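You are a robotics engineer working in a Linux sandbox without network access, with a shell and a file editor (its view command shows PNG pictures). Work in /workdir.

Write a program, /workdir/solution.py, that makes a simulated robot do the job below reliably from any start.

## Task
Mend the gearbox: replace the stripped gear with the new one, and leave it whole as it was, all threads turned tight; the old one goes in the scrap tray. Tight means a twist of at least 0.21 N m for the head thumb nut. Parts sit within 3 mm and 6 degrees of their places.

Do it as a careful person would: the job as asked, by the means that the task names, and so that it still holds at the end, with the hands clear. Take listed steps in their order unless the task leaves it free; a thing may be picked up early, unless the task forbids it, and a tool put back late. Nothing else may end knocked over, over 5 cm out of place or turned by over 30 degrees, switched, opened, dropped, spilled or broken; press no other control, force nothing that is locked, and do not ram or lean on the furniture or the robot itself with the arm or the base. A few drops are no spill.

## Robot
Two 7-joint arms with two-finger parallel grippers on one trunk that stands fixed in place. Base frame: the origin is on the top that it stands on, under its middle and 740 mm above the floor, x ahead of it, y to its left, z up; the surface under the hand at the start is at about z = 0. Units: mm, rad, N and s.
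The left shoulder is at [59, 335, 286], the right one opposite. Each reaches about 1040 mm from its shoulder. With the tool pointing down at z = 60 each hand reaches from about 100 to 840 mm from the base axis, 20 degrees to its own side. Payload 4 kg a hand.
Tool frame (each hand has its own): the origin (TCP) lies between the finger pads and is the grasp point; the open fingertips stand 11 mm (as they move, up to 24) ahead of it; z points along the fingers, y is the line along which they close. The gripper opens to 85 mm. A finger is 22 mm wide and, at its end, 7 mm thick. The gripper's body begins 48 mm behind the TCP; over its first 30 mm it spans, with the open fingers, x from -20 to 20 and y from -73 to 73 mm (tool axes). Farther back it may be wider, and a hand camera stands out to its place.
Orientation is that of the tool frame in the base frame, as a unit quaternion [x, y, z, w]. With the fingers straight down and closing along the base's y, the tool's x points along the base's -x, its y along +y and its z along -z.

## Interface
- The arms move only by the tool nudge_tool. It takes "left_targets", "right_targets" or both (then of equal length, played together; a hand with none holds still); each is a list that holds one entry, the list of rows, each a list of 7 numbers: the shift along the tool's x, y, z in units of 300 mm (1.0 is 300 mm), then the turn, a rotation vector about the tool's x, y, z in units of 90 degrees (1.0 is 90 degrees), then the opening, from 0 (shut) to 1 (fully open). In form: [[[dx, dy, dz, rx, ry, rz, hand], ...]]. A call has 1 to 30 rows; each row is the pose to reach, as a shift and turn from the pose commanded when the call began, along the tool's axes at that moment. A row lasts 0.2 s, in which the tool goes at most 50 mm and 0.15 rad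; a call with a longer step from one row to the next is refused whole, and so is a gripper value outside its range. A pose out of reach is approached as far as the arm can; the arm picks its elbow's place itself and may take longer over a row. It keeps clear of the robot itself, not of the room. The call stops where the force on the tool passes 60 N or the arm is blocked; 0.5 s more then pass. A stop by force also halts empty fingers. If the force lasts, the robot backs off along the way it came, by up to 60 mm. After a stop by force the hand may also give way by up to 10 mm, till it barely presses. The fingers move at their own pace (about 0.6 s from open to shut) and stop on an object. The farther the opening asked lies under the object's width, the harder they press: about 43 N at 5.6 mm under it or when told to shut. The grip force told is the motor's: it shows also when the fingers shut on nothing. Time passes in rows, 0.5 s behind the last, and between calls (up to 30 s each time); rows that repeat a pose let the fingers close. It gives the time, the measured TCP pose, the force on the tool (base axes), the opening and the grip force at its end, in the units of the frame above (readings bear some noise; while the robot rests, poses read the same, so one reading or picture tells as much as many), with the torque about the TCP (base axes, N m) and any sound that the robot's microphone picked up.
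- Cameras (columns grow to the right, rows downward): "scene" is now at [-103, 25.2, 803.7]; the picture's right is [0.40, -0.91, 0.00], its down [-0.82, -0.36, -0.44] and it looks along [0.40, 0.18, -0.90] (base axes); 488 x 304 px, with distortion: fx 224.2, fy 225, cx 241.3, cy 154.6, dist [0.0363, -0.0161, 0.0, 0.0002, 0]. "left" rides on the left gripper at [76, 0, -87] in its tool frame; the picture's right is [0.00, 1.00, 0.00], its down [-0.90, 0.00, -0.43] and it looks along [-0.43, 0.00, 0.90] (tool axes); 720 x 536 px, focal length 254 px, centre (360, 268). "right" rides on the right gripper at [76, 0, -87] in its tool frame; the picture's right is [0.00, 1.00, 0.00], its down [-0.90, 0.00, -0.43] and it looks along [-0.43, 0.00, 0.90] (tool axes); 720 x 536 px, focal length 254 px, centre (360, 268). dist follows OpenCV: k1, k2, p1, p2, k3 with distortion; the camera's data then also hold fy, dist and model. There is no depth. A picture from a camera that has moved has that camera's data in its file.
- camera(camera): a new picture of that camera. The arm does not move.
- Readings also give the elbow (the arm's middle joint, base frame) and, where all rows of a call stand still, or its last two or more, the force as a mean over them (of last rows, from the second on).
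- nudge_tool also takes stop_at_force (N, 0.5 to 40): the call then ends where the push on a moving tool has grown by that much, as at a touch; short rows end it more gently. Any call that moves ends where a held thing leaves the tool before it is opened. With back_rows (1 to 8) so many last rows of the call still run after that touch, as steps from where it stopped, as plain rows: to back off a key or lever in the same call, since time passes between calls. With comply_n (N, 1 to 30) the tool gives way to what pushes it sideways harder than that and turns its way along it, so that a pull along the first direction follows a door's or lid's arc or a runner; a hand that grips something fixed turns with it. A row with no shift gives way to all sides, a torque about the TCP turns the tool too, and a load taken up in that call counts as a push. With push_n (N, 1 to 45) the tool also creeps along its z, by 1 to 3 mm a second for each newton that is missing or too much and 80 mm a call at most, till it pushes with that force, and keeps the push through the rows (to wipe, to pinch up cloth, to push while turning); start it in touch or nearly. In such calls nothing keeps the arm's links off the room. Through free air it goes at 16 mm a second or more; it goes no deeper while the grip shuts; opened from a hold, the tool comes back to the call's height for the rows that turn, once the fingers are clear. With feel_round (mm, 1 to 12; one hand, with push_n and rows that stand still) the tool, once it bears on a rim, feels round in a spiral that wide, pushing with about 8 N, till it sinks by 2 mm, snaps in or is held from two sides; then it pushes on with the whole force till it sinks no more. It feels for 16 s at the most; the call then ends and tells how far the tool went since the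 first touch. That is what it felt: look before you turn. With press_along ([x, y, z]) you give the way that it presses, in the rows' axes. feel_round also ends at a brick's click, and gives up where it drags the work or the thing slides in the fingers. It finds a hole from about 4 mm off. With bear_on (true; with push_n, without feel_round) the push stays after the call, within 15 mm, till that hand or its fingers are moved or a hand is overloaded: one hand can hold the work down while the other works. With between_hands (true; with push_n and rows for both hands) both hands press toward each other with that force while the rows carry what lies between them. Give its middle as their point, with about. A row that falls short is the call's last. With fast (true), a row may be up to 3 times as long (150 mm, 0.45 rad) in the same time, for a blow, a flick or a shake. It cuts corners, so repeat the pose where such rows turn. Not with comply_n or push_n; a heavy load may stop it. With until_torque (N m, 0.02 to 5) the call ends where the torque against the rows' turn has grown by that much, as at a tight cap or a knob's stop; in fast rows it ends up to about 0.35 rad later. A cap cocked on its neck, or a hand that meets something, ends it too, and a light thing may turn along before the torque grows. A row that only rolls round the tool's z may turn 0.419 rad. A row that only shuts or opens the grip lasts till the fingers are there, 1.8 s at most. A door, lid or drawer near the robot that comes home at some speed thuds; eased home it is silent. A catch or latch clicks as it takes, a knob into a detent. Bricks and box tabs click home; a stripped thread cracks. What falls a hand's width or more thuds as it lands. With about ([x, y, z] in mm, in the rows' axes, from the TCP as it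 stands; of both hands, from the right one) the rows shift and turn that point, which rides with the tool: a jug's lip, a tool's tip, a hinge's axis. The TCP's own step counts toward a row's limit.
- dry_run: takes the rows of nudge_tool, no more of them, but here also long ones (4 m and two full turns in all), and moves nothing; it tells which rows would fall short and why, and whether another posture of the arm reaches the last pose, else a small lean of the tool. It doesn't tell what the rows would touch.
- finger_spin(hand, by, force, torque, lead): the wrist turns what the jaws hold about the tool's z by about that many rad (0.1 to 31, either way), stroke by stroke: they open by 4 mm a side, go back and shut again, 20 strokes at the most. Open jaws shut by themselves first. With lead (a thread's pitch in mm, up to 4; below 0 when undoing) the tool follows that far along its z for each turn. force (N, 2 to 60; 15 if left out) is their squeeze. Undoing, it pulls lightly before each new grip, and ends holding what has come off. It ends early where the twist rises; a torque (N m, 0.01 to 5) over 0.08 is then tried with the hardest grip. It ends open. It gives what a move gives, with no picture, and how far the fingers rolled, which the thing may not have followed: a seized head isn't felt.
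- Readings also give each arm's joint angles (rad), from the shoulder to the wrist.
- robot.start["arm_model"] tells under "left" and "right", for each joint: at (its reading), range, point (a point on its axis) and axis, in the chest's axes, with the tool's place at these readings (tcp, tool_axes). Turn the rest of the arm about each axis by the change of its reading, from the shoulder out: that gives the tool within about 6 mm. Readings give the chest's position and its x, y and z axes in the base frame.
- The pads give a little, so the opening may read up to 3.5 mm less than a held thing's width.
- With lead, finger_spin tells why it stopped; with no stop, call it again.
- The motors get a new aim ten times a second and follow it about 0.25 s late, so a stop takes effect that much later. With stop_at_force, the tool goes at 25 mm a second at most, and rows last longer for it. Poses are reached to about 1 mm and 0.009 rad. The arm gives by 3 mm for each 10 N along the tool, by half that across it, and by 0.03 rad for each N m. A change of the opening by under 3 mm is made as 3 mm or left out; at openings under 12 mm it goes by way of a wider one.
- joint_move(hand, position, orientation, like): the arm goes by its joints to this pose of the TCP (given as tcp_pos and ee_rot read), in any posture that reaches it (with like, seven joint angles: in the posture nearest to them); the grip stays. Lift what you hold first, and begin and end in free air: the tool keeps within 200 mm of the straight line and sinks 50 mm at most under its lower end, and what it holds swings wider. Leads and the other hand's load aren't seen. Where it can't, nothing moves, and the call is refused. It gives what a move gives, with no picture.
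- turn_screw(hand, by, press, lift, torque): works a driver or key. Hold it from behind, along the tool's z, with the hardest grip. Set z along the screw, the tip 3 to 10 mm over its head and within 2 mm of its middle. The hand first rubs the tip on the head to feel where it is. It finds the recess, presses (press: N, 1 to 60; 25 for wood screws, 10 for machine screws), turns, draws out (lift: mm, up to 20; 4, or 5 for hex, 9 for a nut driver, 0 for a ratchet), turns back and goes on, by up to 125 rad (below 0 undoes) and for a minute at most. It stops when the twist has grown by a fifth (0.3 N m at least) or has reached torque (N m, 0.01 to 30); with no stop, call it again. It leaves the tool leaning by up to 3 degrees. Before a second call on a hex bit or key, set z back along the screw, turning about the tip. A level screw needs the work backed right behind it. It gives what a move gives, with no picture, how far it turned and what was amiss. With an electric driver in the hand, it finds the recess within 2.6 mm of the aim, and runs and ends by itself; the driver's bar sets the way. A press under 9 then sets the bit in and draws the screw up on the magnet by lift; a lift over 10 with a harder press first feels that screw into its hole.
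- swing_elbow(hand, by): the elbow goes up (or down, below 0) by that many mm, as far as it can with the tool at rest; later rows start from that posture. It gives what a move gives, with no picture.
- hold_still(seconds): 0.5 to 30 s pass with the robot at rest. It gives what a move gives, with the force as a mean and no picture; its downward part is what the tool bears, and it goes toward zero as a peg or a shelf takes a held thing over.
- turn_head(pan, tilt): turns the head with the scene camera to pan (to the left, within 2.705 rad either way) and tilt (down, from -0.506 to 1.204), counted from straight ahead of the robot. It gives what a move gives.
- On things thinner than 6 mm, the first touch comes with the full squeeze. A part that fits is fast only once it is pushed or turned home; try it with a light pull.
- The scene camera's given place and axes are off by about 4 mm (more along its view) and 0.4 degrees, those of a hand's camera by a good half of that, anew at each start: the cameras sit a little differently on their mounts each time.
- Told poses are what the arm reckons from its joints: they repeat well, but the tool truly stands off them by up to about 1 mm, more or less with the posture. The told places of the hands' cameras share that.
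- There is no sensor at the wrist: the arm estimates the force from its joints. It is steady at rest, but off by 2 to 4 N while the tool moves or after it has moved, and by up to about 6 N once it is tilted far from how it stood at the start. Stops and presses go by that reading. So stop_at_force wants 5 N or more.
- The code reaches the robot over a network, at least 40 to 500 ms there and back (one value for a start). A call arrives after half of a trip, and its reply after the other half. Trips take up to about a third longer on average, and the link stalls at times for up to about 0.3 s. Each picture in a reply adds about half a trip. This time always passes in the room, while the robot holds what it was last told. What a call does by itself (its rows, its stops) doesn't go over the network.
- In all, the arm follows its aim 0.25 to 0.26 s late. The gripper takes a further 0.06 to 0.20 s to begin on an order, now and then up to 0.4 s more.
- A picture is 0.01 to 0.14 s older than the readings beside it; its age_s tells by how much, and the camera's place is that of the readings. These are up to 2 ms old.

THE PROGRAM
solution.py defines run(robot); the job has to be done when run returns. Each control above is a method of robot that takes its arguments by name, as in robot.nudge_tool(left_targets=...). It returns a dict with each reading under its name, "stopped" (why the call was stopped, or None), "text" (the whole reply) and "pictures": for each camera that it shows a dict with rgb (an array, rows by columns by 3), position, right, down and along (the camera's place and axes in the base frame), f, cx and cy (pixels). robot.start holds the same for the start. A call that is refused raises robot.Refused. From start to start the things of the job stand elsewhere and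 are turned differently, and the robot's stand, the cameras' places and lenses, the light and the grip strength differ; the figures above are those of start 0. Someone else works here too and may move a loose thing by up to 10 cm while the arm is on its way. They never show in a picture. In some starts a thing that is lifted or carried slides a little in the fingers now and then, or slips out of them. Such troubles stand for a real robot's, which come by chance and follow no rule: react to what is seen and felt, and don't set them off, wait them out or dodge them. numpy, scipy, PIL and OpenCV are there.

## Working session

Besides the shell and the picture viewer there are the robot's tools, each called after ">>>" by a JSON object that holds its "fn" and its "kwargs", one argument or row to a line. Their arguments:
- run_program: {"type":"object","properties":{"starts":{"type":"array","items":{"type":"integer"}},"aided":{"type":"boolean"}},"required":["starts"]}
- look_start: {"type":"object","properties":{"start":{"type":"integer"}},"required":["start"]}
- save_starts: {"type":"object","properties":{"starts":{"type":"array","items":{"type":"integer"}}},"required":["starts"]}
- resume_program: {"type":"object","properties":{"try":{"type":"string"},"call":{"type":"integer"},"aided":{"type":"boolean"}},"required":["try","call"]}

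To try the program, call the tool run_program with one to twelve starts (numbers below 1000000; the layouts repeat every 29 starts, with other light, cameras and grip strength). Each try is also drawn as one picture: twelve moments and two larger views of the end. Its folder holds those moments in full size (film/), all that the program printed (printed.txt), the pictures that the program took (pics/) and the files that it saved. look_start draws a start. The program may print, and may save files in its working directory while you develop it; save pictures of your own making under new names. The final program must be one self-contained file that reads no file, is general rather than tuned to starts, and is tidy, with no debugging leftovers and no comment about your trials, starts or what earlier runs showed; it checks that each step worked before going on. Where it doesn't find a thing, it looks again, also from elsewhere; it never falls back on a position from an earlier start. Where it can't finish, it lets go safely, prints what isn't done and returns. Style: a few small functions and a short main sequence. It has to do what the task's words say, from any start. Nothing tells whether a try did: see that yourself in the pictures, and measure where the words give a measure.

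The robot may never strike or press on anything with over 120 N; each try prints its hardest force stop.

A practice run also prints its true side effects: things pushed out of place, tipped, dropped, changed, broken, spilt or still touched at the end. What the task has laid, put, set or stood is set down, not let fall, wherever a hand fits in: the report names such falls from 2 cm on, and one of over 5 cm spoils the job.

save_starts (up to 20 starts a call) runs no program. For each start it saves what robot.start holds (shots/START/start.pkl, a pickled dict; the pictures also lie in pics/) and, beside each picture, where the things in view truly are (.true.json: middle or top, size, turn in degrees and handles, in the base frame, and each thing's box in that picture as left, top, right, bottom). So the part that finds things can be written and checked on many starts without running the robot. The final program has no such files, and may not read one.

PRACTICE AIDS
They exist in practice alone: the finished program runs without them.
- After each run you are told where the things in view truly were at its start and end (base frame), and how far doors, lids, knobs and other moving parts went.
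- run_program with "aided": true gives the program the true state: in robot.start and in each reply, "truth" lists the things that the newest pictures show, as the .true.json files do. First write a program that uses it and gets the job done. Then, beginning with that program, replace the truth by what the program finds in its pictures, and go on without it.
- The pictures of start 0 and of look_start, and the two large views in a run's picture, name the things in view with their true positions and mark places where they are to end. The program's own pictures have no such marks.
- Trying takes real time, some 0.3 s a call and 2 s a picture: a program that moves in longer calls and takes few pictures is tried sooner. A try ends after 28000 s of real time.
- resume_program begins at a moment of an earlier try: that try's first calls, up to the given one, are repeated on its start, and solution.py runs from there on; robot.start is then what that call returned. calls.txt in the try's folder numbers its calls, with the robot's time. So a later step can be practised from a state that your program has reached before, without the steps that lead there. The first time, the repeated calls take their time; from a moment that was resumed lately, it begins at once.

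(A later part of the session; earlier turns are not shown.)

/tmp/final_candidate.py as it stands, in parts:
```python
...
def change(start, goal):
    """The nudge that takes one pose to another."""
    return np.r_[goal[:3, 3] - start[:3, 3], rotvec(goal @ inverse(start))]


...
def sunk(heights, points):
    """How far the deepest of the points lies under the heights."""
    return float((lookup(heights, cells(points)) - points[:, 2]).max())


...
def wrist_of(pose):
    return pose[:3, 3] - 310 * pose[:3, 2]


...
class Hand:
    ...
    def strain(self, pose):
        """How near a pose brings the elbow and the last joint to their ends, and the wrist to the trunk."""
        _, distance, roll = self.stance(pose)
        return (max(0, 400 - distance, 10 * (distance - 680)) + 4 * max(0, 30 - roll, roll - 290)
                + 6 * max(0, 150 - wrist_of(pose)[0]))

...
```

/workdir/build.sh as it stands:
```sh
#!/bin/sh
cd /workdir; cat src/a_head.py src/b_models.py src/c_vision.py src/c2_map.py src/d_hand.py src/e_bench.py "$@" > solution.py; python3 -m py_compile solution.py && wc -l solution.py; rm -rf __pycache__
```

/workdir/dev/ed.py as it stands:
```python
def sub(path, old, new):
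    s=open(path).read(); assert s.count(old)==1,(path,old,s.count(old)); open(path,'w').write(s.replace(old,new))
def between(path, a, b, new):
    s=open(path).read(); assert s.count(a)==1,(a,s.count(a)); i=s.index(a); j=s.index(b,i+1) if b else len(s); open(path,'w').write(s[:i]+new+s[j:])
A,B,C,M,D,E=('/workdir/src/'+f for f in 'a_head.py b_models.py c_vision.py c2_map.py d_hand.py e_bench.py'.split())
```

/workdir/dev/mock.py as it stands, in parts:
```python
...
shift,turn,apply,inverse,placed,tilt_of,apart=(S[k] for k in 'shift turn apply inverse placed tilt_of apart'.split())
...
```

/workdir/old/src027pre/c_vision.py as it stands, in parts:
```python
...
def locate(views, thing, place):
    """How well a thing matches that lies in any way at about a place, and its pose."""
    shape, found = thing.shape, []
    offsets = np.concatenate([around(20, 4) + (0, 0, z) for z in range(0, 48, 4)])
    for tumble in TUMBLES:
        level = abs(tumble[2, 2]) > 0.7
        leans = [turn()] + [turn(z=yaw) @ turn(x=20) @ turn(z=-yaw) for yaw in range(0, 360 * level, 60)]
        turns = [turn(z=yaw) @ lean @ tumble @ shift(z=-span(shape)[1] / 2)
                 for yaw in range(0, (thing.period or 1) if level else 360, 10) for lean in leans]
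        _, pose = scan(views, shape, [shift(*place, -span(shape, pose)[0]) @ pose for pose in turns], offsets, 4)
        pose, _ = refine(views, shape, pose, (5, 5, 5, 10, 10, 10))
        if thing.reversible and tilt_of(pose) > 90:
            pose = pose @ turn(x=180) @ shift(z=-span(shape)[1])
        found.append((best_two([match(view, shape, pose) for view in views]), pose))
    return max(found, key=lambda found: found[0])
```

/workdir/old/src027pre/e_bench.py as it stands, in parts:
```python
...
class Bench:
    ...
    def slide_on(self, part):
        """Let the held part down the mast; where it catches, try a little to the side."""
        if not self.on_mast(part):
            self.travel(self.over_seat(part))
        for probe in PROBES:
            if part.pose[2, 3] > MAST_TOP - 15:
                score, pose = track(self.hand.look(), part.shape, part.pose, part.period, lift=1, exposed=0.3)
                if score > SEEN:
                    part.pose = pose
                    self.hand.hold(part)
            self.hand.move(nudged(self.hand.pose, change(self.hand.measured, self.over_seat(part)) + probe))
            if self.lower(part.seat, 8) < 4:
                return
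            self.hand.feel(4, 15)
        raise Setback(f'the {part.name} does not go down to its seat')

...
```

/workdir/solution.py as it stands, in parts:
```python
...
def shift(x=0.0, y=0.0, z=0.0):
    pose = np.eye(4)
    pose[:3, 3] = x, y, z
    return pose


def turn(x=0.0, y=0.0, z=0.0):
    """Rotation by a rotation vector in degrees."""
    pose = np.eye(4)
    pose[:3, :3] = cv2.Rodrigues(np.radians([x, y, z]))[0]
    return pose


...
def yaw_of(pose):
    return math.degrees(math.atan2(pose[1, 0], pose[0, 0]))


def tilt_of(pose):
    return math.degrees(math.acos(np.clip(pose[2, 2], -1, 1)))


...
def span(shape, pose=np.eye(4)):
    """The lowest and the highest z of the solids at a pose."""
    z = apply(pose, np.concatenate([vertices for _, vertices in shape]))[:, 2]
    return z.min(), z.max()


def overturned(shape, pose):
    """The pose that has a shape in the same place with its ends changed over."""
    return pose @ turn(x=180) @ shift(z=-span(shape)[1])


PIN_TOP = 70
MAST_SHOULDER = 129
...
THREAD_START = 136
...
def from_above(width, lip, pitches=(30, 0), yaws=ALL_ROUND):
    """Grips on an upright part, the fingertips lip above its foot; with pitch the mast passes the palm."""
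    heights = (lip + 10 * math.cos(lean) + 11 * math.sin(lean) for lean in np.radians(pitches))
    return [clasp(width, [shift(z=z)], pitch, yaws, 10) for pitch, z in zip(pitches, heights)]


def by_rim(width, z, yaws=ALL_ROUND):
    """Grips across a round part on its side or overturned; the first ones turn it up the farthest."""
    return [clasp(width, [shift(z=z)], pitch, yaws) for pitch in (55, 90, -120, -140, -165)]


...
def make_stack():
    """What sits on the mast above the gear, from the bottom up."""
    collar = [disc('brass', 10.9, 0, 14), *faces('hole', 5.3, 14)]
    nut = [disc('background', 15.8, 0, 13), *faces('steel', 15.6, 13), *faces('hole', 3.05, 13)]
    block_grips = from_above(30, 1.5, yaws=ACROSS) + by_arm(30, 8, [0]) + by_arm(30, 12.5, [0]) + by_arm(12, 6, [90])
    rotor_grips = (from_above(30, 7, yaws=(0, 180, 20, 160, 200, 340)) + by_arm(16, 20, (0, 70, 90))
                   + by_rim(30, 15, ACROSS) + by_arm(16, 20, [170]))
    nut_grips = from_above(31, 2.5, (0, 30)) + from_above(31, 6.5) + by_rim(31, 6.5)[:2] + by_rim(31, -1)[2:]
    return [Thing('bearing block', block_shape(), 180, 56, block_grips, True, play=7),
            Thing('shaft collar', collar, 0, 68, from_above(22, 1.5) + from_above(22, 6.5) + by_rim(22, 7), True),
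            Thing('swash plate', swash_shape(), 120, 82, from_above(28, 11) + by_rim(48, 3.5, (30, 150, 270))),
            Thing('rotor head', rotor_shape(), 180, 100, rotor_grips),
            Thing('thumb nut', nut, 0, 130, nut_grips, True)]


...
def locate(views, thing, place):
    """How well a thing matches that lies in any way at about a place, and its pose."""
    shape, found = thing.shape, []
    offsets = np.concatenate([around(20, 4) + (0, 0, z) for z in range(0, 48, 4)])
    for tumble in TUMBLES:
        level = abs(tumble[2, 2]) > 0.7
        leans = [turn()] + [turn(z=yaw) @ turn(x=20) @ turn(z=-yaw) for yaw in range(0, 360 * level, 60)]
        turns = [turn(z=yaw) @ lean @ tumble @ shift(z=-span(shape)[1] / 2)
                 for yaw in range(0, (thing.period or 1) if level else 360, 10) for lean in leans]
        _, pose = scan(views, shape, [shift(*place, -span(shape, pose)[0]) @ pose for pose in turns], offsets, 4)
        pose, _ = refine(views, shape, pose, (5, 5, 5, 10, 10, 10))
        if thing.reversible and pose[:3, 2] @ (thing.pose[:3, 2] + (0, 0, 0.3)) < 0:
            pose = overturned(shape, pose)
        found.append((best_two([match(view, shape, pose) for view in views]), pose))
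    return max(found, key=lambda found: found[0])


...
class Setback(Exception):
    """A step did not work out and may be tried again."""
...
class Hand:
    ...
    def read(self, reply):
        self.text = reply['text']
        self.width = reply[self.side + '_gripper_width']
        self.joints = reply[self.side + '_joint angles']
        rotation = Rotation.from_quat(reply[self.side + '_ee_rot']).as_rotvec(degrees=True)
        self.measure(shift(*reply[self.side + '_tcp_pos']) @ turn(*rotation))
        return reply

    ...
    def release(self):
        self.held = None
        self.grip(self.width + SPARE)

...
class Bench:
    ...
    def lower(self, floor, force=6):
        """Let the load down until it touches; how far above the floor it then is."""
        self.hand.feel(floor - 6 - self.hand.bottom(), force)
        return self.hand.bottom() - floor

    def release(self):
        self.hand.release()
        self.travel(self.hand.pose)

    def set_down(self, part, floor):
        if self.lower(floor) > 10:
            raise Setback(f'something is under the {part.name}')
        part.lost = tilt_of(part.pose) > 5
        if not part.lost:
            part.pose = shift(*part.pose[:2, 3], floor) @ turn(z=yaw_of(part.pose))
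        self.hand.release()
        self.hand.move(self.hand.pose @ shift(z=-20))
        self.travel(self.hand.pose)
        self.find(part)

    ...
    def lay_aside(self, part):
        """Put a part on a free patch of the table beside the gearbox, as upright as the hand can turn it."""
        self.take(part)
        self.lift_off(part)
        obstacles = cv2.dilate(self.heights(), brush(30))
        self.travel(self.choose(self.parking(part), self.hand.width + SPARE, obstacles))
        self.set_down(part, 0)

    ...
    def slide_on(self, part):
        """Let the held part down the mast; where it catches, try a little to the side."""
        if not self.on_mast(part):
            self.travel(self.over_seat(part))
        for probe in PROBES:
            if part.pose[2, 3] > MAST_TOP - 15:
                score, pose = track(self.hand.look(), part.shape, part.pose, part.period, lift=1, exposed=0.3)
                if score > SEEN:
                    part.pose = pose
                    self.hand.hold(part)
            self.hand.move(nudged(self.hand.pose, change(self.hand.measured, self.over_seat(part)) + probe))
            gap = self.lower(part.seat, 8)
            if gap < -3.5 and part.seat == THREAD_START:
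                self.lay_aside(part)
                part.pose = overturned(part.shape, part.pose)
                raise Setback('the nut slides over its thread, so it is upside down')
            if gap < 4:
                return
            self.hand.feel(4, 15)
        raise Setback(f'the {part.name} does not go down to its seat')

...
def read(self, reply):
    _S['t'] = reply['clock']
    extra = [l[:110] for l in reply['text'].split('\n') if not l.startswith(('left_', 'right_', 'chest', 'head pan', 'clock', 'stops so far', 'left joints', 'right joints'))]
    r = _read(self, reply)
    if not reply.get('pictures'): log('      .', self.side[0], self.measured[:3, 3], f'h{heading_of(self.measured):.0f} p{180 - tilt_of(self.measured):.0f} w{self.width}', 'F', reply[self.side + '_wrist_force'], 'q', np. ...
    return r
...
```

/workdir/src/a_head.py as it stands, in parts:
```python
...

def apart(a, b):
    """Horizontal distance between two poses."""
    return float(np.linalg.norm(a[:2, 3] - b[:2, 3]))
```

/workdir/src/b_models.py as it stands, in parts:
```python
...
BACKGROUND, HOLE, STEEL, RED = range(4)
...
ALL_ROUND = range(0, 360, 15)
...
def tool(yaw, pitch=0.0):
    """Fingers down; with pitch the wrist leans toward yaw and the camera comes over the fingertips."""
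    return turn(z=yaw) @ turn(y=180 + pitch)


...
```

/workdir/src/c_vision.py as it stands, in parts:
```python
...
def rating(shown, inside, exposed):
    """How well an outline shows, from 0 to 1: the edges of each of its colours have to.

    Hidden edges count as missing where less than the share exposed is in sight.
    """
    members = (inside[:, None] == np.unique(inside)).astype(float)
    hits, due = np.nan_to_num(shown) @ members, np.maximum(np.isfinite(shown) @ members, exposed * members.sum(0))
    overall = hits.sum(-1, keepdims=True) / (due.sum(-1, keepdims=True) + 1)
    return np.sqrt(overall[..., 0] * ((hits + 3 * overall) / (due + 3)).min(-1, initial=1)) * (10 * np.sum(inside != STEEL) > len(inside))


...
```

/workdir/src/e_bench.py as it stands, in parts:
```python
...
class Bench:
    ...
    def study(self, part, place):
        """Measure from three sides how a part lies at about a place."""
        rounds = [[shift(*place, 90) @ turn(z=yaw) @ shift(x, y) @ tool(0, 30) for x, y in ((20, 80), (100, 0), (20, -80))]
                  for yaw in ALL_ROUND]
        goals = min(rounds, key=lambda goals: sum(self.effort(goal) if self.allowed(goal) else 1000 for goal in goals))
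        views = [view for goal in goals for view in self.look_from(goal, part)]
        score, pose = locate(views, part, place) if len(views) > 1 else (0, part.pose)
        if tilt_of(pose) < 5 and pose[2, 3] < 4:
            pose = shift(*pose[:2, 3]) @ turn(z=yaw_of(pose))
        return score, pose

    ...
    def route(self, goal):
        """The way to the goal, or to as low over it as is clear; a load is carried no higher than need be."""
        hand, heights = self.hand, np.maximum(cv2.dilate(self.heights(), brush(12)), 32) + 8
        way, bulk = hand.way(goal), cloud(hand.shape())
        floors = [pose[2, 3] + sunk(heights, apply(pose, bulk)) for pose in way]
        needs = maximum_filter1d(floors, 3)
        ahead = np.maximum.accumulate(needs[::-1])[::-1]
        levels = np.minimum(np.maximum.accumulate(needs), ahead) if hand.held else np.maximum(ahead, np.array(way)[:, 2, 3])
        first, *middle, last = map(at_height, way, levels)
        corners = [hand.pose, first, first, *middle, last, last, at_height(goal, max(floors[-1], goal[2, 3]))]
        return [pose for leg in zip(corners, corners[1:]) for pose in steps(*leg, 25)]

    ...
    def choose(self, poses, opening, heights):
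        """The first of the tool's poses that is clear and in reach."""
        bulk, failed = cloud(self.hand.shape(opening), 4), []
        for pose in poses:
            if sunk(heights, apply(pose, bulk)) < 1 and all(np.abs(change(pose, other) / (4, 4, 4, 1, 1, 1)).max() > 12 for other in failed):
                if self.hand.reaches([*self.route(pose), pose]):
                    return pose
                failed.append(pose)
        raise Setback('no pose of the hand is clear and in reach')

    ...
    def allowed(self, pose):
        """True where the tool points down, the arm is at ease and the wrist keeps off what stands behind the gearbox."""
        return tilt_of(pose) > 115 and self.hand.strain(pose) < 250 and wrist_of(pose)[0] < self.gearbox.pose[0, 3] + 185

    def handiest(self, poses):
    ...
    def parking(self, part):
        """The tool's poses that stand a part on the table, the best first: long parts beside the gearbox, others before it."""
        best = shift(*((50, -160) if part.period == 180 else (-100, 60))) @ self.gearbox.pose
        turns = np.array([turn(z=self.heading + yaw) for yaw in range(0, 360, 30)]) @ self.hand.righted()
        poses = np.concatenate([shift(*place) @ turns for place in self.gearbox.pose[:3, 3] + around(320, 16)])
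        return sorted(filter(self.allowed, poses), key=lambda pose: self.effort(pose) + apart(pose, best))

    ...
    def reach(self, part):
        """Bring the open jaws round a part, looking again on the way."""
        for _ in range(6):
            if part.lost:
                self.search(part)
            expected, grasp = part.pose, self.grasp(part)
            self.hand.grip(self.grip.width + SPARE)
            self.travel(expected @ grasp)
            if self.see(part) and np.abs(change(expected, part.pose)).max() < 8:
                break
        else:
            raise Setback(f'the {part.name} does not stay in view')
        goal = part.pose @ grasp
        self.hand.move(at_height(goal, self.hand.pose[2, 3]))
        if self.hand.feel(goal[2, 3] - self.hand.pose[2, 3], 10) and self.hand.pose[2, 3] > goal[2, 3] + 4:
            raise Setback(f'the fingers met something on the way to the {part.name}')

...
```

View /tmp/edge.png

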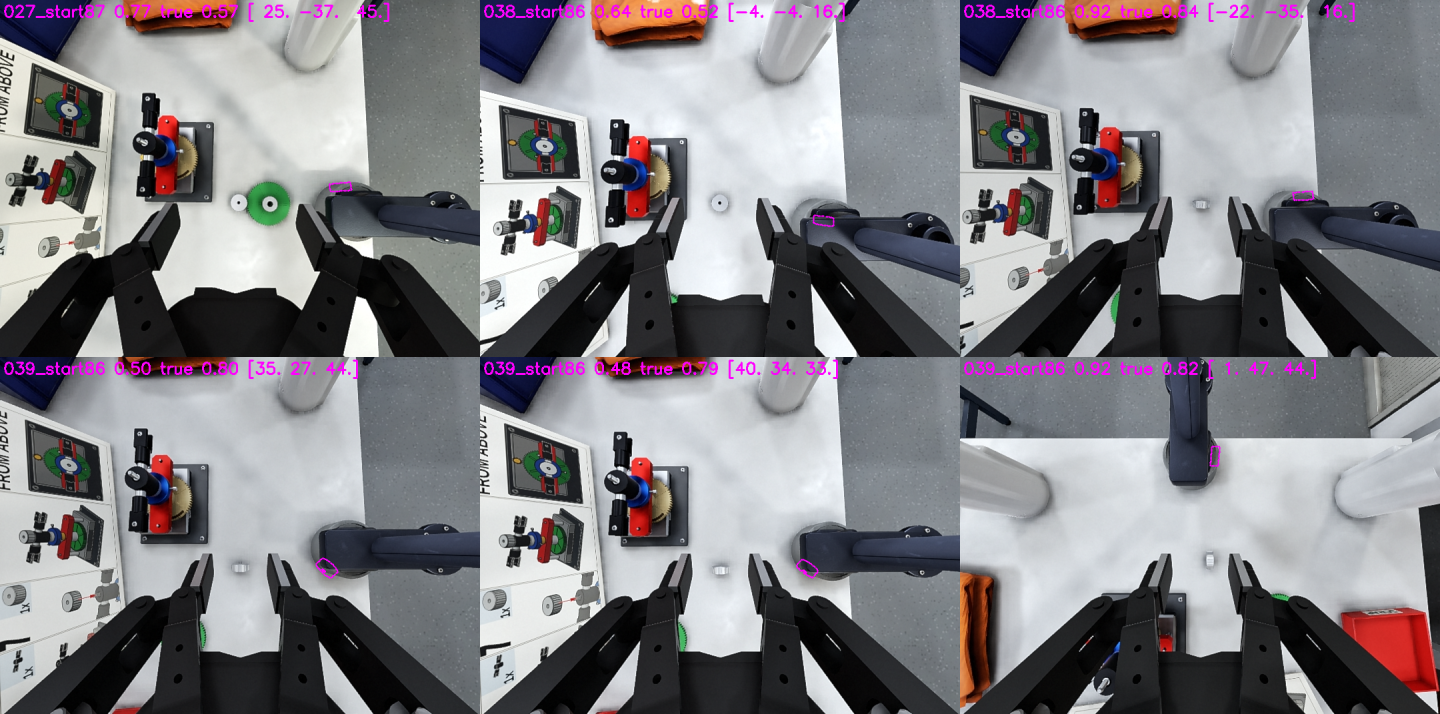

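```bash
cd /workdir; cp -r src old/src039flip; python3 - <<'EOF'
exec(open('/workdir/dev/ed.py').read())
sub(C, """        if thing.reversible and pose[:3, 2] @ (thing.pose[:3, 2] + (0, 0, 0.3)) < 0:
            pose = overturned(shape, pose)
""", """        if thing.reversible and tilt_of(pose) > 90:
            pose = pose @ turn(x=180) @ shift(z=-span(shape)[1])
""")
sub(B, """def overturned(shape, pose):
    \"\"\"The pose that has a shape in the same place with its ends changed over.\"\"\"
    return pose @ turn(x=180) @ shift(z=-span(shape)[1])


""", "")
sub(B, "    nut_grips = from_above(31, 2.5, (0, 30)) + from_above(31, 6.5) + by_rim(31, 6.5)[:2] + by_rim(31, -1)[2:]\n", "    nut_grips = from_above(31, 2.5, (0, 30)) + from_above(31, 6.5) + by_rim(31, 6.5)\n")
sub(E, """        if not part.lost:
            part.pose = shift(*part.pose[:2, 3], floor) @ turn(z=yaw_of(part.pose))
        self.hand.release()
""", """        part.pose = shift(*part.pose[:2, 3], floor) @ turn(z=yaw_of(part.pose))
        self.hand.release()
""")
sub(E, """            gap = self.lower(part.seat, 8)
            if gap < -3.5 and part.seat == THREAD_START:
                self.lay_aside(part)
                part.pose = overturned(part.shape, part.pose)
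                raise Setback('the nut slides over its thread, so it is upside down')
            if gap < 4:
                return
""", """            if self.lower(part.seat, 8) < 4:
                return
""")
EOF
awk 'length>120 {print FILENAME": "FNR": "length}' src/*.py; grep -n itertools src/*; python3 -m pyflakes solution.py 2>&1 | head
```

```text
src/c_vision.py: 108: 138
src/e_bench.py: 140: 123
src/e_bench.py: 183: 124
src/e_bench.py: 195: 141
src/e_bench.py: 209: 121
src/e_bench.py: 210: 121
src/e_bench.py: 216: 127
src/a_head.py:6:import itertools
python3.13: No module named pyflakes
```

```bash
cd /workdir; python3 - <<'EOF'
exec(open('/workdir/dev/ed.py').read())
sub(A, "import itertools\n", "")
sub(C, """    Hidden edges count as missing where less than the share exposed is in sight.
    \"\"\"
    members""", """    Hidden edges count as missing where less than the share exposed is in sight; steel edges alone tell nothing.
    \"\"\"
    members""")
sub(C, """    return np.sqrt(overall[..., 0] * ((hits + 3 * overall) / (due + 3)).min(-1, initial=1)) * (10 * np.sum(inside != STEEL) > len(inside))
""", """    weakest = ((hits + 3 * overall) / (due + 3)).min(-1, initial=1)
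    return np.sqrt(overall[..., 0] * weakest) * (10 * np.sum(inside != STEEL) > len(inside))
""")
sub(E, """        rounds = [[shift(*place, 90) @ turn(z=yaw) @ shift(x, y) @ tool(0, 30) for x, y in ((20, 80), (100, 0), (20, -80))]
                  for yaw in ALL_ROUND]
""", """        sides = np.array([shift(x, y) @ tool(0, 30) for x, y in ((20, 80), (100, 0), (20, -80))])
        rounds = [shift(*place, 90) @ turn(z=yaw) @ sides for yaw in ALL_ROUND]
""")
sub(E, """        levels = np.minimum(np.maximum.accumulate(needs), ahead) if hand.held else np.maximum(ahead, np.array(way)[:, 2, 3])
""", """        behind, direct = np.maximum.accumulate(needs), np.array(way)[:, 2, 3]
        levels = np.minimum(ahead, behind) if hand.held else np.maximum(ahead, direct)
""")
sub(E, """            if sunk(heights, apply(pose, bulk)) < 1 and all(np.abs(change(pose, other) / (4, 4, 4, 1, 1, 1)).max() > 12 for other in failed):
""", """            if sunk(heights, apply(pose, bulk)) < 1 and not any(alike(pose, other, 48, 12) for other in failed):
""")
sub(A, '''def apart(a, b):''', '''def alike(a, b, distance, angle):
    """True if two poses differ by less than this along and about each axis."""
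    return bool((np.abs(change(a, b)) < np.repeat((distance, angle), 3)).all())


def apart(a, b):''')
sub(E, "np.abs(change(expected, part.pose)).max() < 8:", "alike(expected, part.pose, 8, 8):")
sub(E, '''        """True where the tool points down, the arm is at ease and the wrist keeps off what stands behind the gearbox."""
        return tilt_of(pose) > 115 and self.hand.strain(pose) < 250 and wrist_of(pose)[0] < self.gearbox.pose[0, 3] + 185
''', '''        """True where the tool points down, the arm is at ease and the wrist keeps off what stands behind."""
        beyond = wrist_of(pose)[0] - self.gearbox.pose[0, 3]
        return tilt_of(pose) > 115 and self.hand.strain(pose) < 250 and beyond < 185
''')
sub(E, '''"""The tool's poses that stand a part on the table, the best first: long parts beside the gearbox, others before it."""''',
 '''"""The tool's poses that stand a part on the table, a long one best beside the gearbox, others before it."""''')
EOF
./build.sh; awk 'length>120 {print FILENAME": "FNR": "length}' src/*.py; OMP_NUM_THREADS=1 timeout 300 python3 dev/mock.py; OMP_NUM_THREADS=1 timeout 400 python3 dev/mock.py "[drop('rotor head',1)]"
```

```text
1158 solution.py
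The gearbox is mended.
t 280 [('stripp', [-50.0, 372.0, -28.0, 0.0, 0.0, -45.0]), ('bearin', [-0.0, -0.0, 0.0, 0.0, 0.0, 0.0]), ('shaft ', [-0.0, -0.0, 0.0, 0.0, 0.0, -0.0]), ('swash ', [-0.0, -0.0, 0.0, 0.0, 0.0, -0.0]), ('rotor ', [-0.0, -0.0, 0.0, 0.0, 0.0, 0.0]), ('thumb ', [-0.0, 0.0, -12.0, 0.0, 0.0, -0.0]), ('new ge', [-0.0, -0.0, 0.0, -0.0, -0.0, -165.0])]
MOCK: slip rotor head
Setback: the rotor head slipped out of the fingers
The gearbox is mended.
t 337 [('stripp', [-50.0, 372.0, -28.0, 0.0, 0.0, -45.0]), ('bearin', [-0.0, -0.0, 0.0, 0.0, 0.0, 0.0]), ('shaft ', [-0.0, -0.0, 0.0, 0.0, 0.0, 0.0]), ('swash ', [-0.0, -0.0, 0.0, 0.0, 0.0, -0.0]), ('rotor ', [0.0, -0.0, 0.0, 0.0, 0.0, -0.0]), ('thumb ', [-0.0, 0.0, -12.0, 0.0, 0.0, -0.0]), ('new ge', [-0.0, -0.0, 0.0, -0.0, -0.0, -165.0])]
```

>>> {"fn": "run_program", "kwargs": {
  "starts": [100,101,102,103,104,105,106,107,108,109]
}}

```text
start 100: the program ran to its end; ended at 819 s after 220 calls; force stops 0; side effects: none; picture: runs/040_start100/film.png
truly, at the start (base frame, mm): new gear middle [256.0, 74.0, 12.0], turned 149.0 degrees; bearing block middle [265.0, -140.0, 62.0], turned -90.0 degrees; swash plate middle [260.0, -140.0, 91.0], turned -90.0 degrees; rotor head middle [265.0, -140.0, 115.0], turned -90.0 degrees; head thumb nut middle [265.0, -140.0, 136.0], turned -90.0 degrees; stripped gear middle [265.0, -140.0, 44.0], turned -90.0 degrees; scrap tray top [227.0, 286.0, 4.0], turned -85.0 degrees; tail rotor middle [570.0, 74.0, 541.0], turned to -0.0 degrees (shut 0.0, open 360.0); leaflet middle [553.0, -14.0, 133.0], turned -93.0 degrees; scrap tray middle [227.0, 286.0, 13.0], turned -85.0 degrees; blue tool box lid middle [573.0, -495.0, 270.0], turned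 to -0.0 degrees (shut 0.0, open 100.0)
truly, at the end (base frame, mm): new gear middle [265.0, -140.0, 44.0], turned -136.0 degrees; bearing block middle [264.0, -140.0, 62.0], turned -90.0 degrees; swash plate middle [260.0, -141.0, 91.0], turned -90.0 degrees; rotor head middle [265.0, -140.0, 115.0], turned -90.0 degrees; head thumb nut middle [265.0, -140.0, 136.0], turned -40.0 degrees; stripped gear middle [227.0, 287.0, 16.0], turned -130.0 degrees; scrap tray top [227.0, 286.0, 4.0], turned -85.0 degrees; blue tool box lid middle [573.0, -495.0, 270.0], turned to -0.0 degrees (shut 0.0, open 100.0); scrap tray middle [227.0, 286.0, 13.0], turned -85.0 degrees; tail rotor middle [570.0, 74.0, 541.0], turned to -0.0 degrees (shut 0.0, open 360.0); folded orange t-shirt middle [270.0, -523.0, 31.0], turned -89.0 degrees; blue tool box middle [581.0, -498.0, 115.0], turned 65.0 degrees; leaflet middle [553.0, -14.0, 133.0], turned -93.0 degrees; folded orange t-shirt middle [278.0, -518.0, 10.0], turned -91.0 degrees
truly, parts that move: tail rotor turns from 0 (shut) to 360 (open) degrees: -0 at the start, -0 to -0 on the way, -0 at the end; blue tool box lid turns from 0 (shut) to 100 (open) degrees: -0 at the start, -0 to -0 on the way, -0 at the end
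The gearbox is mended.

start 101: the program ran to its end; ended at 870 s after 259 calls; force stops 0; side effects: none; picture: runs/040_start101/film.png
truly, at the start (base frame, mm): new gear middle [161.0, -18.0, 12.0], turned 36.0 degrees; bearing block middle [315.0, -90.0, 62.0], turned -90.0 degrees; swash plate middle [310.0, -90.0, 91.0], turned -90.0 degrees; rotor head middle [315.0, -90.0, 115.0], turned -90.0 degrees; head thumb nut middle [315.0, -90.0, 136.0], turned -90.0 degrees; stripped gear middle [315.0, -90.0, 44.0], turned -90.0 degrees; scrap tray top [205.0, 278.0, 4.0], turned -85.0 degrees; tail rotor middle [620.0, 125.0, 541.0], turned to -0.0 degrees (shut 0.0, open 360.0); leaflet middle [548.0, -27.0, 133.0], turned -99.0 degrees; blue tool box lid middle [623.0, -445.0, 270.0], turned to -0.0 degrees (shut 0.0, open 100.0); scrap tray middle [205.0, 278.0, 13.0], turned -85.0 degrees
truly, at the end (base frame, mm): new gear middle [315.0, -90.0, 44.0], turned 158.0 degrees; bearing block middle [315.0, -90.0, 62.0], turned -90.0 degrees; swash plate middle [310.0, -90.0, 91.0], turned -89.0 degrees; rotor head middle [316.0, -90.0, 115.0], turned -90.0 degrees; head thumb nut middle [315.0, -90.0, 136.0], turned 53.0 degrees; stripped gear middle [204.0, 279.0, 16.0], turned -135.0 degrees; scrap tray top [205.0, 278.0, 4.0], turned -85.0 degrees; blue tool box lid middle [623.0, -445.0, 270.0], turned to -0.0 degrees (shut 0.0, open 100.0); scrap tray middle [205.0, 278.0, 13.0], turned -85.0 degrees; tail rotor middle [620.0, 125.0, 541.0], turned to -0.0 degrees (shut 0.0, open 360.0); folded orange t-shirt middle [320.0, -473.0, 31.0], turned -89.0 degrees; leaflet middle [548.0, -27.0, 133.0], turned -99.0 degrees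; folded orange t-shirt middle [328.0, -468.0, 10.0], turned -91.0 degrees; blue tool box middle [631.0, -448.0, 115.0], turned 65.0 degrees
truly, parts that move: tail rotor turns from 0 (shut) to 360 (open) degrees: -0 at the start, -0 to -0 on the way, -0 at the end; blue tool box lid turns from 0 (shut) to 100 (open) degrees: -0 at the start, -0 to -0 on the way, -0 at the end
Setback: the new gear slipped out of the fingers
The gearbox is mended.

start 102: the program ran to its end; ended at 848 s after 224 calls; force stops 0; side effects: none; picture: runs/040_start102/film.png
truly, at the start (base frame, mm): new gear middle [141.0, 48.0, 12.0], turned 8.0 degrees; bearing block middle [265.0, -140.0, 62.0], turned -90.0 degrees; swash plate middle [260.0, -140.0, 91.0], turned -90.0 degrees; rotor head middle [265.0, -140.0, 115.0], turned -90.0 degrees; head thumb nut middle [265.0, -140.0, 136.0], turned -90.0 degrees; stripped gear middle [265.0, -140.0, 44.0], turned -90.0 degrees; scrap tray top [341.0, 256.0, 4.0], turned -108.0 degrees; tail rotor middle [570.0, 75.0, 541.0], turned to -0.0 degrees (shut 0.0, open 360.0); leaflet middle [480.0, -64.0, 133.0], turned -99.0 degrees; blue tool box lid middle [573.0, -495.0, 270.0], turned to -0.0 degrees (shut 0.0, open 100.0); scrap tray middle [341.0, 256.0, 13.0], turned -108.0 degrees; blue tool box middle [581.0, -498.0, 115.0], turned 65.0 degrees
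truly, at the end (base frame, mm): new gear middle [265.0, -140.0, 44.0], turned 113.0 degrees; bearing block middle [265.0, -140.0, 62.0], turned -90.0 degrees; swash plate middle [260.0, -140.0, 91.0], turned -90.0 degrees; rotor head middle [265.0, -140.0, 115.0], turned -90.0 degrees; head thumb nut middle [265.0, -140.0, 136.0], turned -46.0 degrees; stripped gear middle [339.0, 252.0, 16.0], turned -125.0 degrees; scrap tray top [341.0, 256.0, 4.0], turned -108.0 degrees; blue tool box lid middle [573.0, -495.0, 270.0], turned to -0.0 degrees (shut 0.0, open 100.0); scrap tray middle [341.0, 256.0, 13.0], turned -108.0 degrees; tail rotor middle [570.0, 75.0, 541.0], turned to -0.0 degrees (shut 0.0, open 360.0); leaflet middle [480.0, -64.0, 133.0], turned -99.0 degrees; folded orange t-shirt middle [270.0, -523.0, 31.0], turned -89.0 degrees; blue tool box middle [581.0, -498.0, 115.0], turned 65.0 degrees; folded orange t-shirt middle [279.0, -518.0, 10.0], turned -91.0 degrees
truly, parts that move: tail rotor turns from 0 (shut) to 360 (open) degrees: -0 at the start, -0 to -0 on the way, -0 at the end; blue tool box lid turns from 0 (shut) to 100 (open) degrees: -0 at the start, -0 to -0 on the way, -0 at the end
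The gearbox is mended.

start 103: the program ran to its end; ended at 835 s after 243 calls; force stops 0; side effects: none; picture: runs/040_start103/film.png
truly, at the start (base frame, mm): new gear middle [116.0, 214.0, 12.0], turned -145.0 degrees; bearing block middle [265.0, -140.0, 62.0], turned -90.0 degrees; swash plate middle [260.0, -140.0, 91.0], turned -90.0 degrees; rotor head middle [265.0, -140.0, 115.0], turned -90.0 degrees; head thumb nut middle [265.0, -140.0, 136.0], turned -90.0 degrees; stripped gear middle [265.0, -140.0, 44.0], turned -90.0 degrees; scrap tray top [167.0, 49.0, 4.0], turned -165.0 degrees; tail rotor middle [570.0, 75.0, 541.0], turned to -0.0 degrees (shut 0.0, open 360.0); blue tool box lid middle [573.0, -495.0, 270.0], turned to -0.0 degrees (shut 0.0, open 100.0); leaflet middle [519.0, -25.0, 133.0], turned -97.0 degrees; blue tool box middle [581.0, -498.0, 115.0], turned 65.0 degrees; scrap tray middle [167.0, 49.0, 13.0], turned -165.0 degrees; folded orange t-shirt middle [270.0, -523.0, 31.0], turned -89.0 degrees
truly, at the end (base frame, mm): new gear middle [265.0, -140.0, 44.0], turned -24.0 degrees; bearing block middle [265.0, -140.0, 62.0], turned -90.0 degrees; swash plate middle [260.0, -140.0, 91.0], turned -90.0 degrees; rotor head middle [265.0, -140.0, 115.0], turned -90.0 degrees; head thumb nut middle [265.0, -140.0, 136.0], turned -39.0 degrees; stripped gear middle [164.0, 49.0, 16.0], turned 165.0 degrees; scrap tray top [167.0, 49.0, 4.0], turned -165.0 degrees; blue tool box lid middle [573.0, -495.0, 270.0], turned to -0.0 degrees (shut 0.0, open 100.0); tail rotor middle [570.0, 75.0, 541.0], turned to -0.0 degrees (shut 0.0, open 360.0); scrap tray middle [167.0, 49.0, 13.0], turned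 -165.0 degrees; leaflet middle [519.0, -25.0, 133.0], turned -97.0 degrees; folded orange t-shirt middle [270.0, -523.0, 31.0], turned -89.0 degrees; blue tool box middle [581.0, -498.0, 115.0], turned 65.0 degrees; folded orange t-shirt middle [279.0, -518.0, 10.0], turned -91.0 degrees
truly, parts that move: tail rotor turns from 0 (shut) to 360 (open) degrees: -0 at the start, -0 to -0 on the way, -0 at the end; blue tool box lid turns from 0 (shut) to 100 (open) degrees: -0 at the start, -0 to -0 on the way, -0 at the end
Setback: the new gear slipped out of the fingers
The gearbox is mended.

start 104: the program ran to its end; ended at 813 s after 223 calls; force stops 0; side effects: none; picture: runs/040_start104/film.png
truly, at the start (base frame, mm): new gear middle [165.0, 130.0, 12.0], turned -138.0 degrees; bearing block middle [315.0, -90.0, 62.0], turned -90.0 degrees; swash plate middle [310.0, -90.0, 91.0], turned -90.0 degrees; rotor head middle [315.0, -90.0, 115.0], turned -90.0 degrees; head thumb nut middle [315.0, -90.0, 136.0], turned -90.0 degrees; stripped gear middle [315.0, -90.0, 44.0], turned -90.0 degrees; scrap tray top [240.0, 301.0, 4.0], turned -77.0 degrees; tail rotor middle [620.0, 124.0, 541.0], turned to -0.0 degrees (shut 0.0, open 360.0); leaflet middle [538.0, 15.0, 133.0], turned -82.0 degrees; scrap tray middle [240.0, 301.0, 13.0], turned -77.0 degrees; blue tool box lid middle [623.0, -445.0, 270.0], turned to -0.0 degrees (shut 0.0, open 100.0)
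truly, at the end (base frame, mm): new gear middle [315.0, -90.0, 44.0], turned -33.0 degrees; bearing block middle [315.0, -90.0, 62.0], turned -90.0 degrees; swash plate middle [311.0, -90.0, 91.0], turned -89.0 degrees; rotor head middle [316.0, -90.0, 115.0], turned -90.0 degrees; head thumb nut middle [315.0, -90.0, 136.0], turned 53.0 degrees; stripped gear middle [237.0, 302.0, 16.0], turned -135.0 degrees; scrap tray top [240.0, 301.0, 4.0], turned -77.0 degrees; blue tool box lid middle [623.0, -445.0, 270.0], turned to -0.0 degrees (shut 0.0, open 100.0); scrap tray middle [240.0, 301.0, 13.0], turned -77.0 degrees; leaflet middle [538.0, 15.0, 133.0], turned -82.0 degrees; tail rotor middle [620.0, 124.0, 541.0], turned to -0.0 degrees (shut 0.0, open 360.0); folded orange t-shirt middle [320.0, -473.0, 31.0], turned -89.0 degrees; folded orange t-shirt middle [328.0, -468.0, 10.0], turned -91.0 degrees; blue tool box middle [631.0, -448.0, 115.0], turned 65.0 degrees
truly, parts that move: tail rotor turns from 0 (shut) to 360 (open) degrees: -0 at the start, -0 to -0 on the way, -0 at the end; blue tool box lid turns from 0 (shut) to 100 (open) degrees: -0 at the start, -0 to -0 on the way, -0 at the end
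The gearbox is mended.

start 105: the program ran to its end; ended at 803 s after 221 calls; force stops 0; side effects: none; picture: runs/040_start105/film.png
truly, at the start (base frame, mm): new gear middle [214.0, 59.0, 12.0], turned 177.0 degrees; bearing block middle [265.0, -140.0, 62.0], turned -90.0 degrees; swash plate middle [260.0, -140.0, 91.0], turned -90.0 degrees; rotor head middle [265.0, -140.0, 115.0], turned -90.0 degrees; head thumb nut middle [265.0, -140.0, 136.0], turned -90.0 degrees; stripped gear middle [265.0, -140.0, 44.0], turned -90.0 degrees; scrap tray top [301.0, 248.0, 4.0], turned 117.0 degrees; leaflet middle [522.0, -36.0, 133.0], turned -87.0 degrees; blue tool box lid middle [573.0, -495.0, 270.0], turned to -0.0 degrees (shut 0.0, open 100.0); scrap tray middle [301.0, 248.0, 13.0], turned 117.0 degrees; blue tool box middle [581.0, -498.0, 115.0], turned 65.0 degrees
truly, at the end (base frame, mm): new gear middle [265.0, -140.0, 44.0], turned -93.0 degrees; bearing block middle [265.0, -140.0, 62.0], turned -90.0 degrees; swash plate middle [260.0, -141.0, 91.0], turned -90.0 degrees; rotor head middle [265.0, -140.0, 115.0], turned -90.0 degrees; head thumb nut middle [265.0, -140.0, 136.0], turned -60.0 degrees; stripped gear middle [302.0, 244.0, 16.0], turned -150.0 degrees; scrap tray top [301.0, 248.0, 4.0], turned 117.0 degrees; blue tool box lid middle [573.0, -495.0, 270.0], turned to -0.0 degrees (shut 0.0, open 100.0); scrap tray middle [301.0, 248.0, 13.0], turned 117.0 degrees; folded orange t-shirt middle [270.0, -523.0, 31.0], turned -89.0 degrees; leaflet middle [522.0, -36.0, 133.0], turned -87.0 degrees; blue tool box middle [581.0, -498.0, 115.0], turned 65.0 degrees; folded orange t-shirt middle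 [279.0, -518.0, 10.0], turned -91.0 degrees
truly, parts that move: blue tool box lid turns from 0 (shut) to 100 (open) degrees: -0 at the start, -0 to -0 on the way, -0 at the end
The gearbox is mended.

start 106: the program ran to its end; ended at 860 s after 263 calls; force stops 0; side effects: none; picture: runs/040_start106/film.png
truly, at the start (base frame, mm): new gear middle [150.0, 31.0, 12.0], turned 77.0 degrees; bearing block middle [315.0, -90.0, 62.0], turned -90.0 degrees; swash plate middle [310.0, -90.0, 91.0], turned -90.0 degrees; rotor head middle [315.0, -90.0, 115.0], turned -90.0 degrees; head thumb nut middle [315.0, -90.0, 136.0], turned -90.0 degrees; stripped gear middle [315.0, -90.0, 44.0], turned -90.0 degrees; scrap tray top [345.0, 270.0, 4.0], turned -39.0 degrees; leaflet middle [580.0, -29.0, 133.0], turned -93.0 degrees; blue tool box lid middle [623.0, -445.0, 270.0], turned to -0.0 degrees (shut 0.0, open 100.0); blue tool box middle [631.0, -448.0, 115.0], turned 65.0 degrees; scrap tray middle [345.0, 270.0, 13.0], turned -39.0 degrees; folded orange t-shirt middle [320.0, -473.0, 31.0], turned -89.0 degrees
truly, at the end (base frame, mm): new gear middle [315.0, -90.0, 44.0], turned 160.0 degrees; bearing block middle [315.0, -90.0, 62.0], turned -91.0 degrees; swash plate middle [310.0, -90.0, 91.0], turned -90.0 degrees; rotor head middle [315.0, -90.0, 115.0], turned -90.0 degrees; head thumb nut middle [315.0, -90.0, 136.0], turned 54.0 degrees; stripped gear middle [347.0, 267.0, 16.0], turned -134.0 degrees; scrap tray top [345.0, 270.0, 4.0], turned -39.0 degrees; scrap tray middle [345.0, 270.0, 13.0], turned -39.0 degrees; blue tool box lid middle [623.0, -445.0, 270.0], turned to -0.0 degrees (shut 0.0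, open 100.0); folded orange t-shirt middle [320.0, -473.0, 31.0], turned -89.0 degrees; folded orange t-shirt middle [328.0, -468.0, 10.0], turned -91.0 degrees; leaflet middle [580.0, -29.0, 133.0], turned -93.0 degrees; blue tool box middle [631.0, -448.0, 115.0], turned 65.0 degrees
truly, parts that move: blue tool box lid turns from 0 (shut) to 100 (open) degrees: -0 at the start, -0 to -0 on the way, -0 at the end
Setback: the thumb nut slipped out of the fingers
Setback: the stripped gear slipped out of the fingers
The gearbox is mended.

start 107: the program ran to its end; ended at 902 s after 305 calls; force stops 0; side effects: none; picture: runs/040_start107/film.png
truly, at the start (base frame, mm): new gear middle [250.0, 116.0, 12.0], turned -177.0 degrees; bearing block middle [315.0, -140.0, 62.0], turned -90.0 degrees; swash plate middle [310.0, -140.0, 91.0], turned -90.0 degrees; rotor head middle [315.0, -140.0, 115.0], turned -90.0 degrees; head thumb nut middle [315.0, -140.0, 136.0], turned -90.0 degrees; stripped gear middle [315.0, -140.0, 44.0], turned -90.0 degrees; scrap tray top [409.0, 270.0, 4.0], turned -105.0 degrees; leaflet middle [548.0, -50.0, 133.0], turned -80.0 degrees; scrap tray middle [409.0, 270.0, 13.0], turned -105.0 degrees
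truly, at the end (base frame, mm): new gear middle [315.0, -140.0, 44.0], turned -87.0 degrees; bearing block middle [316.0, -141.0, 62.0], turned -90.0 degrees; swash plate middle [310.0, -140.0, 91.0], turned -90.0 degrees; rotor head middle [315.0, -140.0, 115.0], turned -90.0 degrees; head thumb nut middle [315.0, -140.0, 136.0], turned 109.0 degrees; stripped gear middle [407.0, 270.0, 16.0], turned -105.0 degrees; scrap tray top [409.0, 270.0, 4.0], turned -105.0 degrees; blue tool box lid middle [623.0, -495.0, 270.0], turned to -0.0 degrees (shut 0.0, open 100.0); scrap tray middle [409.0, 270.0, 13.0], turned -105.0 degrees; folded orange t-shirt middle [320.0, -523.0, 31.0], turned -89.0 degrees; folded orange t-shirt middle [328.0, -518.0, 10.0], turned -91.0 degrees; leaflet middle [548.0, -50.0, 133.0], turned -80.0 degrees; blue tool box middle [631.0, -498.0, 115.0], turned 65.0 degrees
truly, parts that move: blue tool box lid turns from 0 (shut) to 100 (open) degrees: -0 at the start, -0 to -0 on the way, -0 at the end
Setback: the shaft collar does not go down to its seat
Setback: the thumb nut slipped out of the fingers
The gearbox is mended.

start 108: the program ran to its end; ended at 817 s after 370 calls; force stops 0; side effects: none; picture: runs/040_start108/film.png
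truly, at the start (base frame, mm): new gear middle [231.0, 13.0, 12.0], turned 25.0 degrees; bearing block middle [265.0, -140.0, 62.0], turned -90.0 degrees; swash plate middle [260.0, -140.0, 91.0], turned -90.0 degrees; rotor head middle [265.0, -140.0, 115.0], turned -90.0 degrees; head thumb nut middle [265.0, -140.0, 136.0], turned -90.0 degrees; stripped gear middle [265.0, -140.0, 44.0], turned -90.0 degrees; scrap tray top [201.0, 181.0, 4.0], turned -172.0 degrees; blue tool box lid middle [573.0, -495.0, 270.0], turned to -0.0 degrees (shut 0.0, open 100.0); tail rotor middle [570.0, 75.0, 541.0], turned to -0.0 degrees (shut 0.0, open 360.0); blue tool box middle [581.0, -498.0, 115.0], turned 65.0 degrees; leaflet middle [549.0, -15.0, 133.0], turned -95.0 degrees; scrap tray middle [201.0, 181.0, 13.0], turned -172.0 degrees; folded orange t-shirt middle [270.0, -523.0, 31.0], turned -89.0 degrees; folded orange t-shirt middle [279.0, -518.0, 10.0], turned -91.0 degrees
truly, at the end (base frame, mm): new gear middle [264.0, -140.0, 44.0], turned 85.0 degrees; bearing block middle [265.0, -140.0, 62.0], turned -90.0 degrees; shaft collar middle [265.0, -140.0, 75.0], turned -90.0 degrees; swash plate middle [260.0, -139.0, 91.0], turned -92.0 degrees; rotor head middle [265.0, -140.0, 115.0], turned -91.0 degrees; head thumb nut middle [403.0, -427.0, 15.0], turned 128.0 degrees; stripped gear middle [204.0, 180.0, 16.0], turned 180.0 degrees; scrap tray top [201.0, 181.0, 4.0], turned -172.0 degrees; blue tool box lid middle [573.0, -495.0, 270.0], turned to -0.0 degrees (shut 0.0, open 100.0); scrap tray middle [201.0, 181.0, 13.0], turned -172.0 degrees; tail rotor middle [570.0, 75.0, 541.0], turned to -0.0 degrees (shut 0.0, open 360.0); folded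 orange t-shirt middle [270.0, -523.0, 31.0], turned -89.0 degrees; blue tool box middle [581.0, -498.0, 115.0], turned 65.0 degrees; leaflet middle [549.0, -15.0, 133.0], turned -95.0 degrees; folded orange t-shirt middle [279.0, -519.0, 10.0], turned -91.0 degrees
truly, parts that move: blue tool box lid turns from 0 (shut) to 100 (open) degrees: -0 at the start, -0 to -0 on the way, -0 at the end; tail rotor turns from 0 (shut) to 360 (open) degrees: -0 at the start, -0 to -0 on the way, -0 at the end
Setback: the fingers cannot get at the thumb nut
Setback: the fingers cannot get at the thumb nut
Setback: the fingers cannot get at the thumb nut
Setback: the fingers cannot get at the thumb nut
Setback: the fingers cannot get at the thumb nut
Setback: the fingers cannot get at the thumb nut
Not done: screw on thumb nut

start 109: the program ran to its end; ended at 746 s after 275 calls; force stops 0; side effects: none; picture: runs/040_start109/film.png
truly, at the start (base frame, mm): new gear middle [250.0, 57.0, 12.0], turned -179.0 degrees; bearing block middle [265.0, -140.0, 62.0], turned -90.0 degrees; swash plate middle [260.0, -140.0, 91.0], turned -90.0 degrees; rotor head middle [265.0, -140.0, 115.0], turned -90.0 degrees; head thumb nut middle [265.0, -140.0, 136.0], turned -90.0 degrees; stripped gear middle [265.0, -140.0, 44.0], turned -90.0 degrees; scrap tray top [397.0, 270.0, 4.0], turned -80.0 degrees; tail rotor middle [570.0, 75.0, 541.0], turned to -0.0 degrees (shut 0.0, open 360.0); blue tool box lid middle [573.0, -495.0, 270.0], turned to -0.0 degrees (shut 0.0, open 100.0); leaflet middle [555.0, -80.0, 133.0], turned -90.0 degrees; scrap tray middle [397.0, 270.0, 13.0], turned -80.0 degrees; blue tool box middle [581.0, -498.0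, 115.0], turned 65.0 degrees
truly, at the end (base frame, mm): new gear middle [265.0, -140.0, 44.0], turned -114.0 degrees; bearing block middle [142.0, -355.0, 6.0], turned -119.0 degrees; shaft collar middle [138.0, -188.0, 7.0], turned -132.0 degrees; swash plate middle [118.0, -104.0, 9.0], turned -151.0 degrees; rotor head middle [313.0, -301.0, 15.0], turned -90.0 degrees; head thumb nut middle [154.0, -44.0, 7.0], turned -2.0 degrees; stripped gear middle [399.0, 272.0, 16.0], turned -105.0 degrees; scrap tray top [397.0, 270.0, 4.0], turned -80.0 degrees; blue tool box lid middle [573.0, -495.0, 270.0], turned to -0.0 degrees (shut 0.0, open 100.0); scrap tray middle [397.0, 270.0, 13.0], turned -80.0 degrees; tail rotor middle [570.0, 75.0, 541.0], turned to -0.0 degrees (shut 0.0, open 360.0); folded orange t-shirt middle [270.0, -523.0, 31.0], turned -89.0 degrees; blue tool box middle [581.0, -498.0, 115.0], turned 65.0 degrees; folded orange t-shirt middle [279.0, -518.0, 10.0], turned -91.0 degrees
truly, parts that move: tail rotor turns from 0 (shut) to 360 (open) degrees: -0 at the start, -0 to -0 on the way, -0 at the end; blue tool box lid turns from 0 (shut) to 100 (open) degrees: -0 at the start, -0 to -0 on the way, -0 at the end
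Setback: the rotor head slipped out of the fingers
Setback: the new gear slipped out of the fingers
Setback: the fingers cannot get at the bearing block
Setback: the fingers cannot get at the bearing block
Setback: the fingers cannot get at the bearing block
Setback: the fingers cannot get at the bearing block
Setback: the fingers cannot get at the bearing block
Setback: the fingers cannot get at the bearing block
Not done: fit bearing block
Not done: fit shaft collar
Not done: fit swash plate
Not done: fit rotor head
Not done: screw on thumb nut
```

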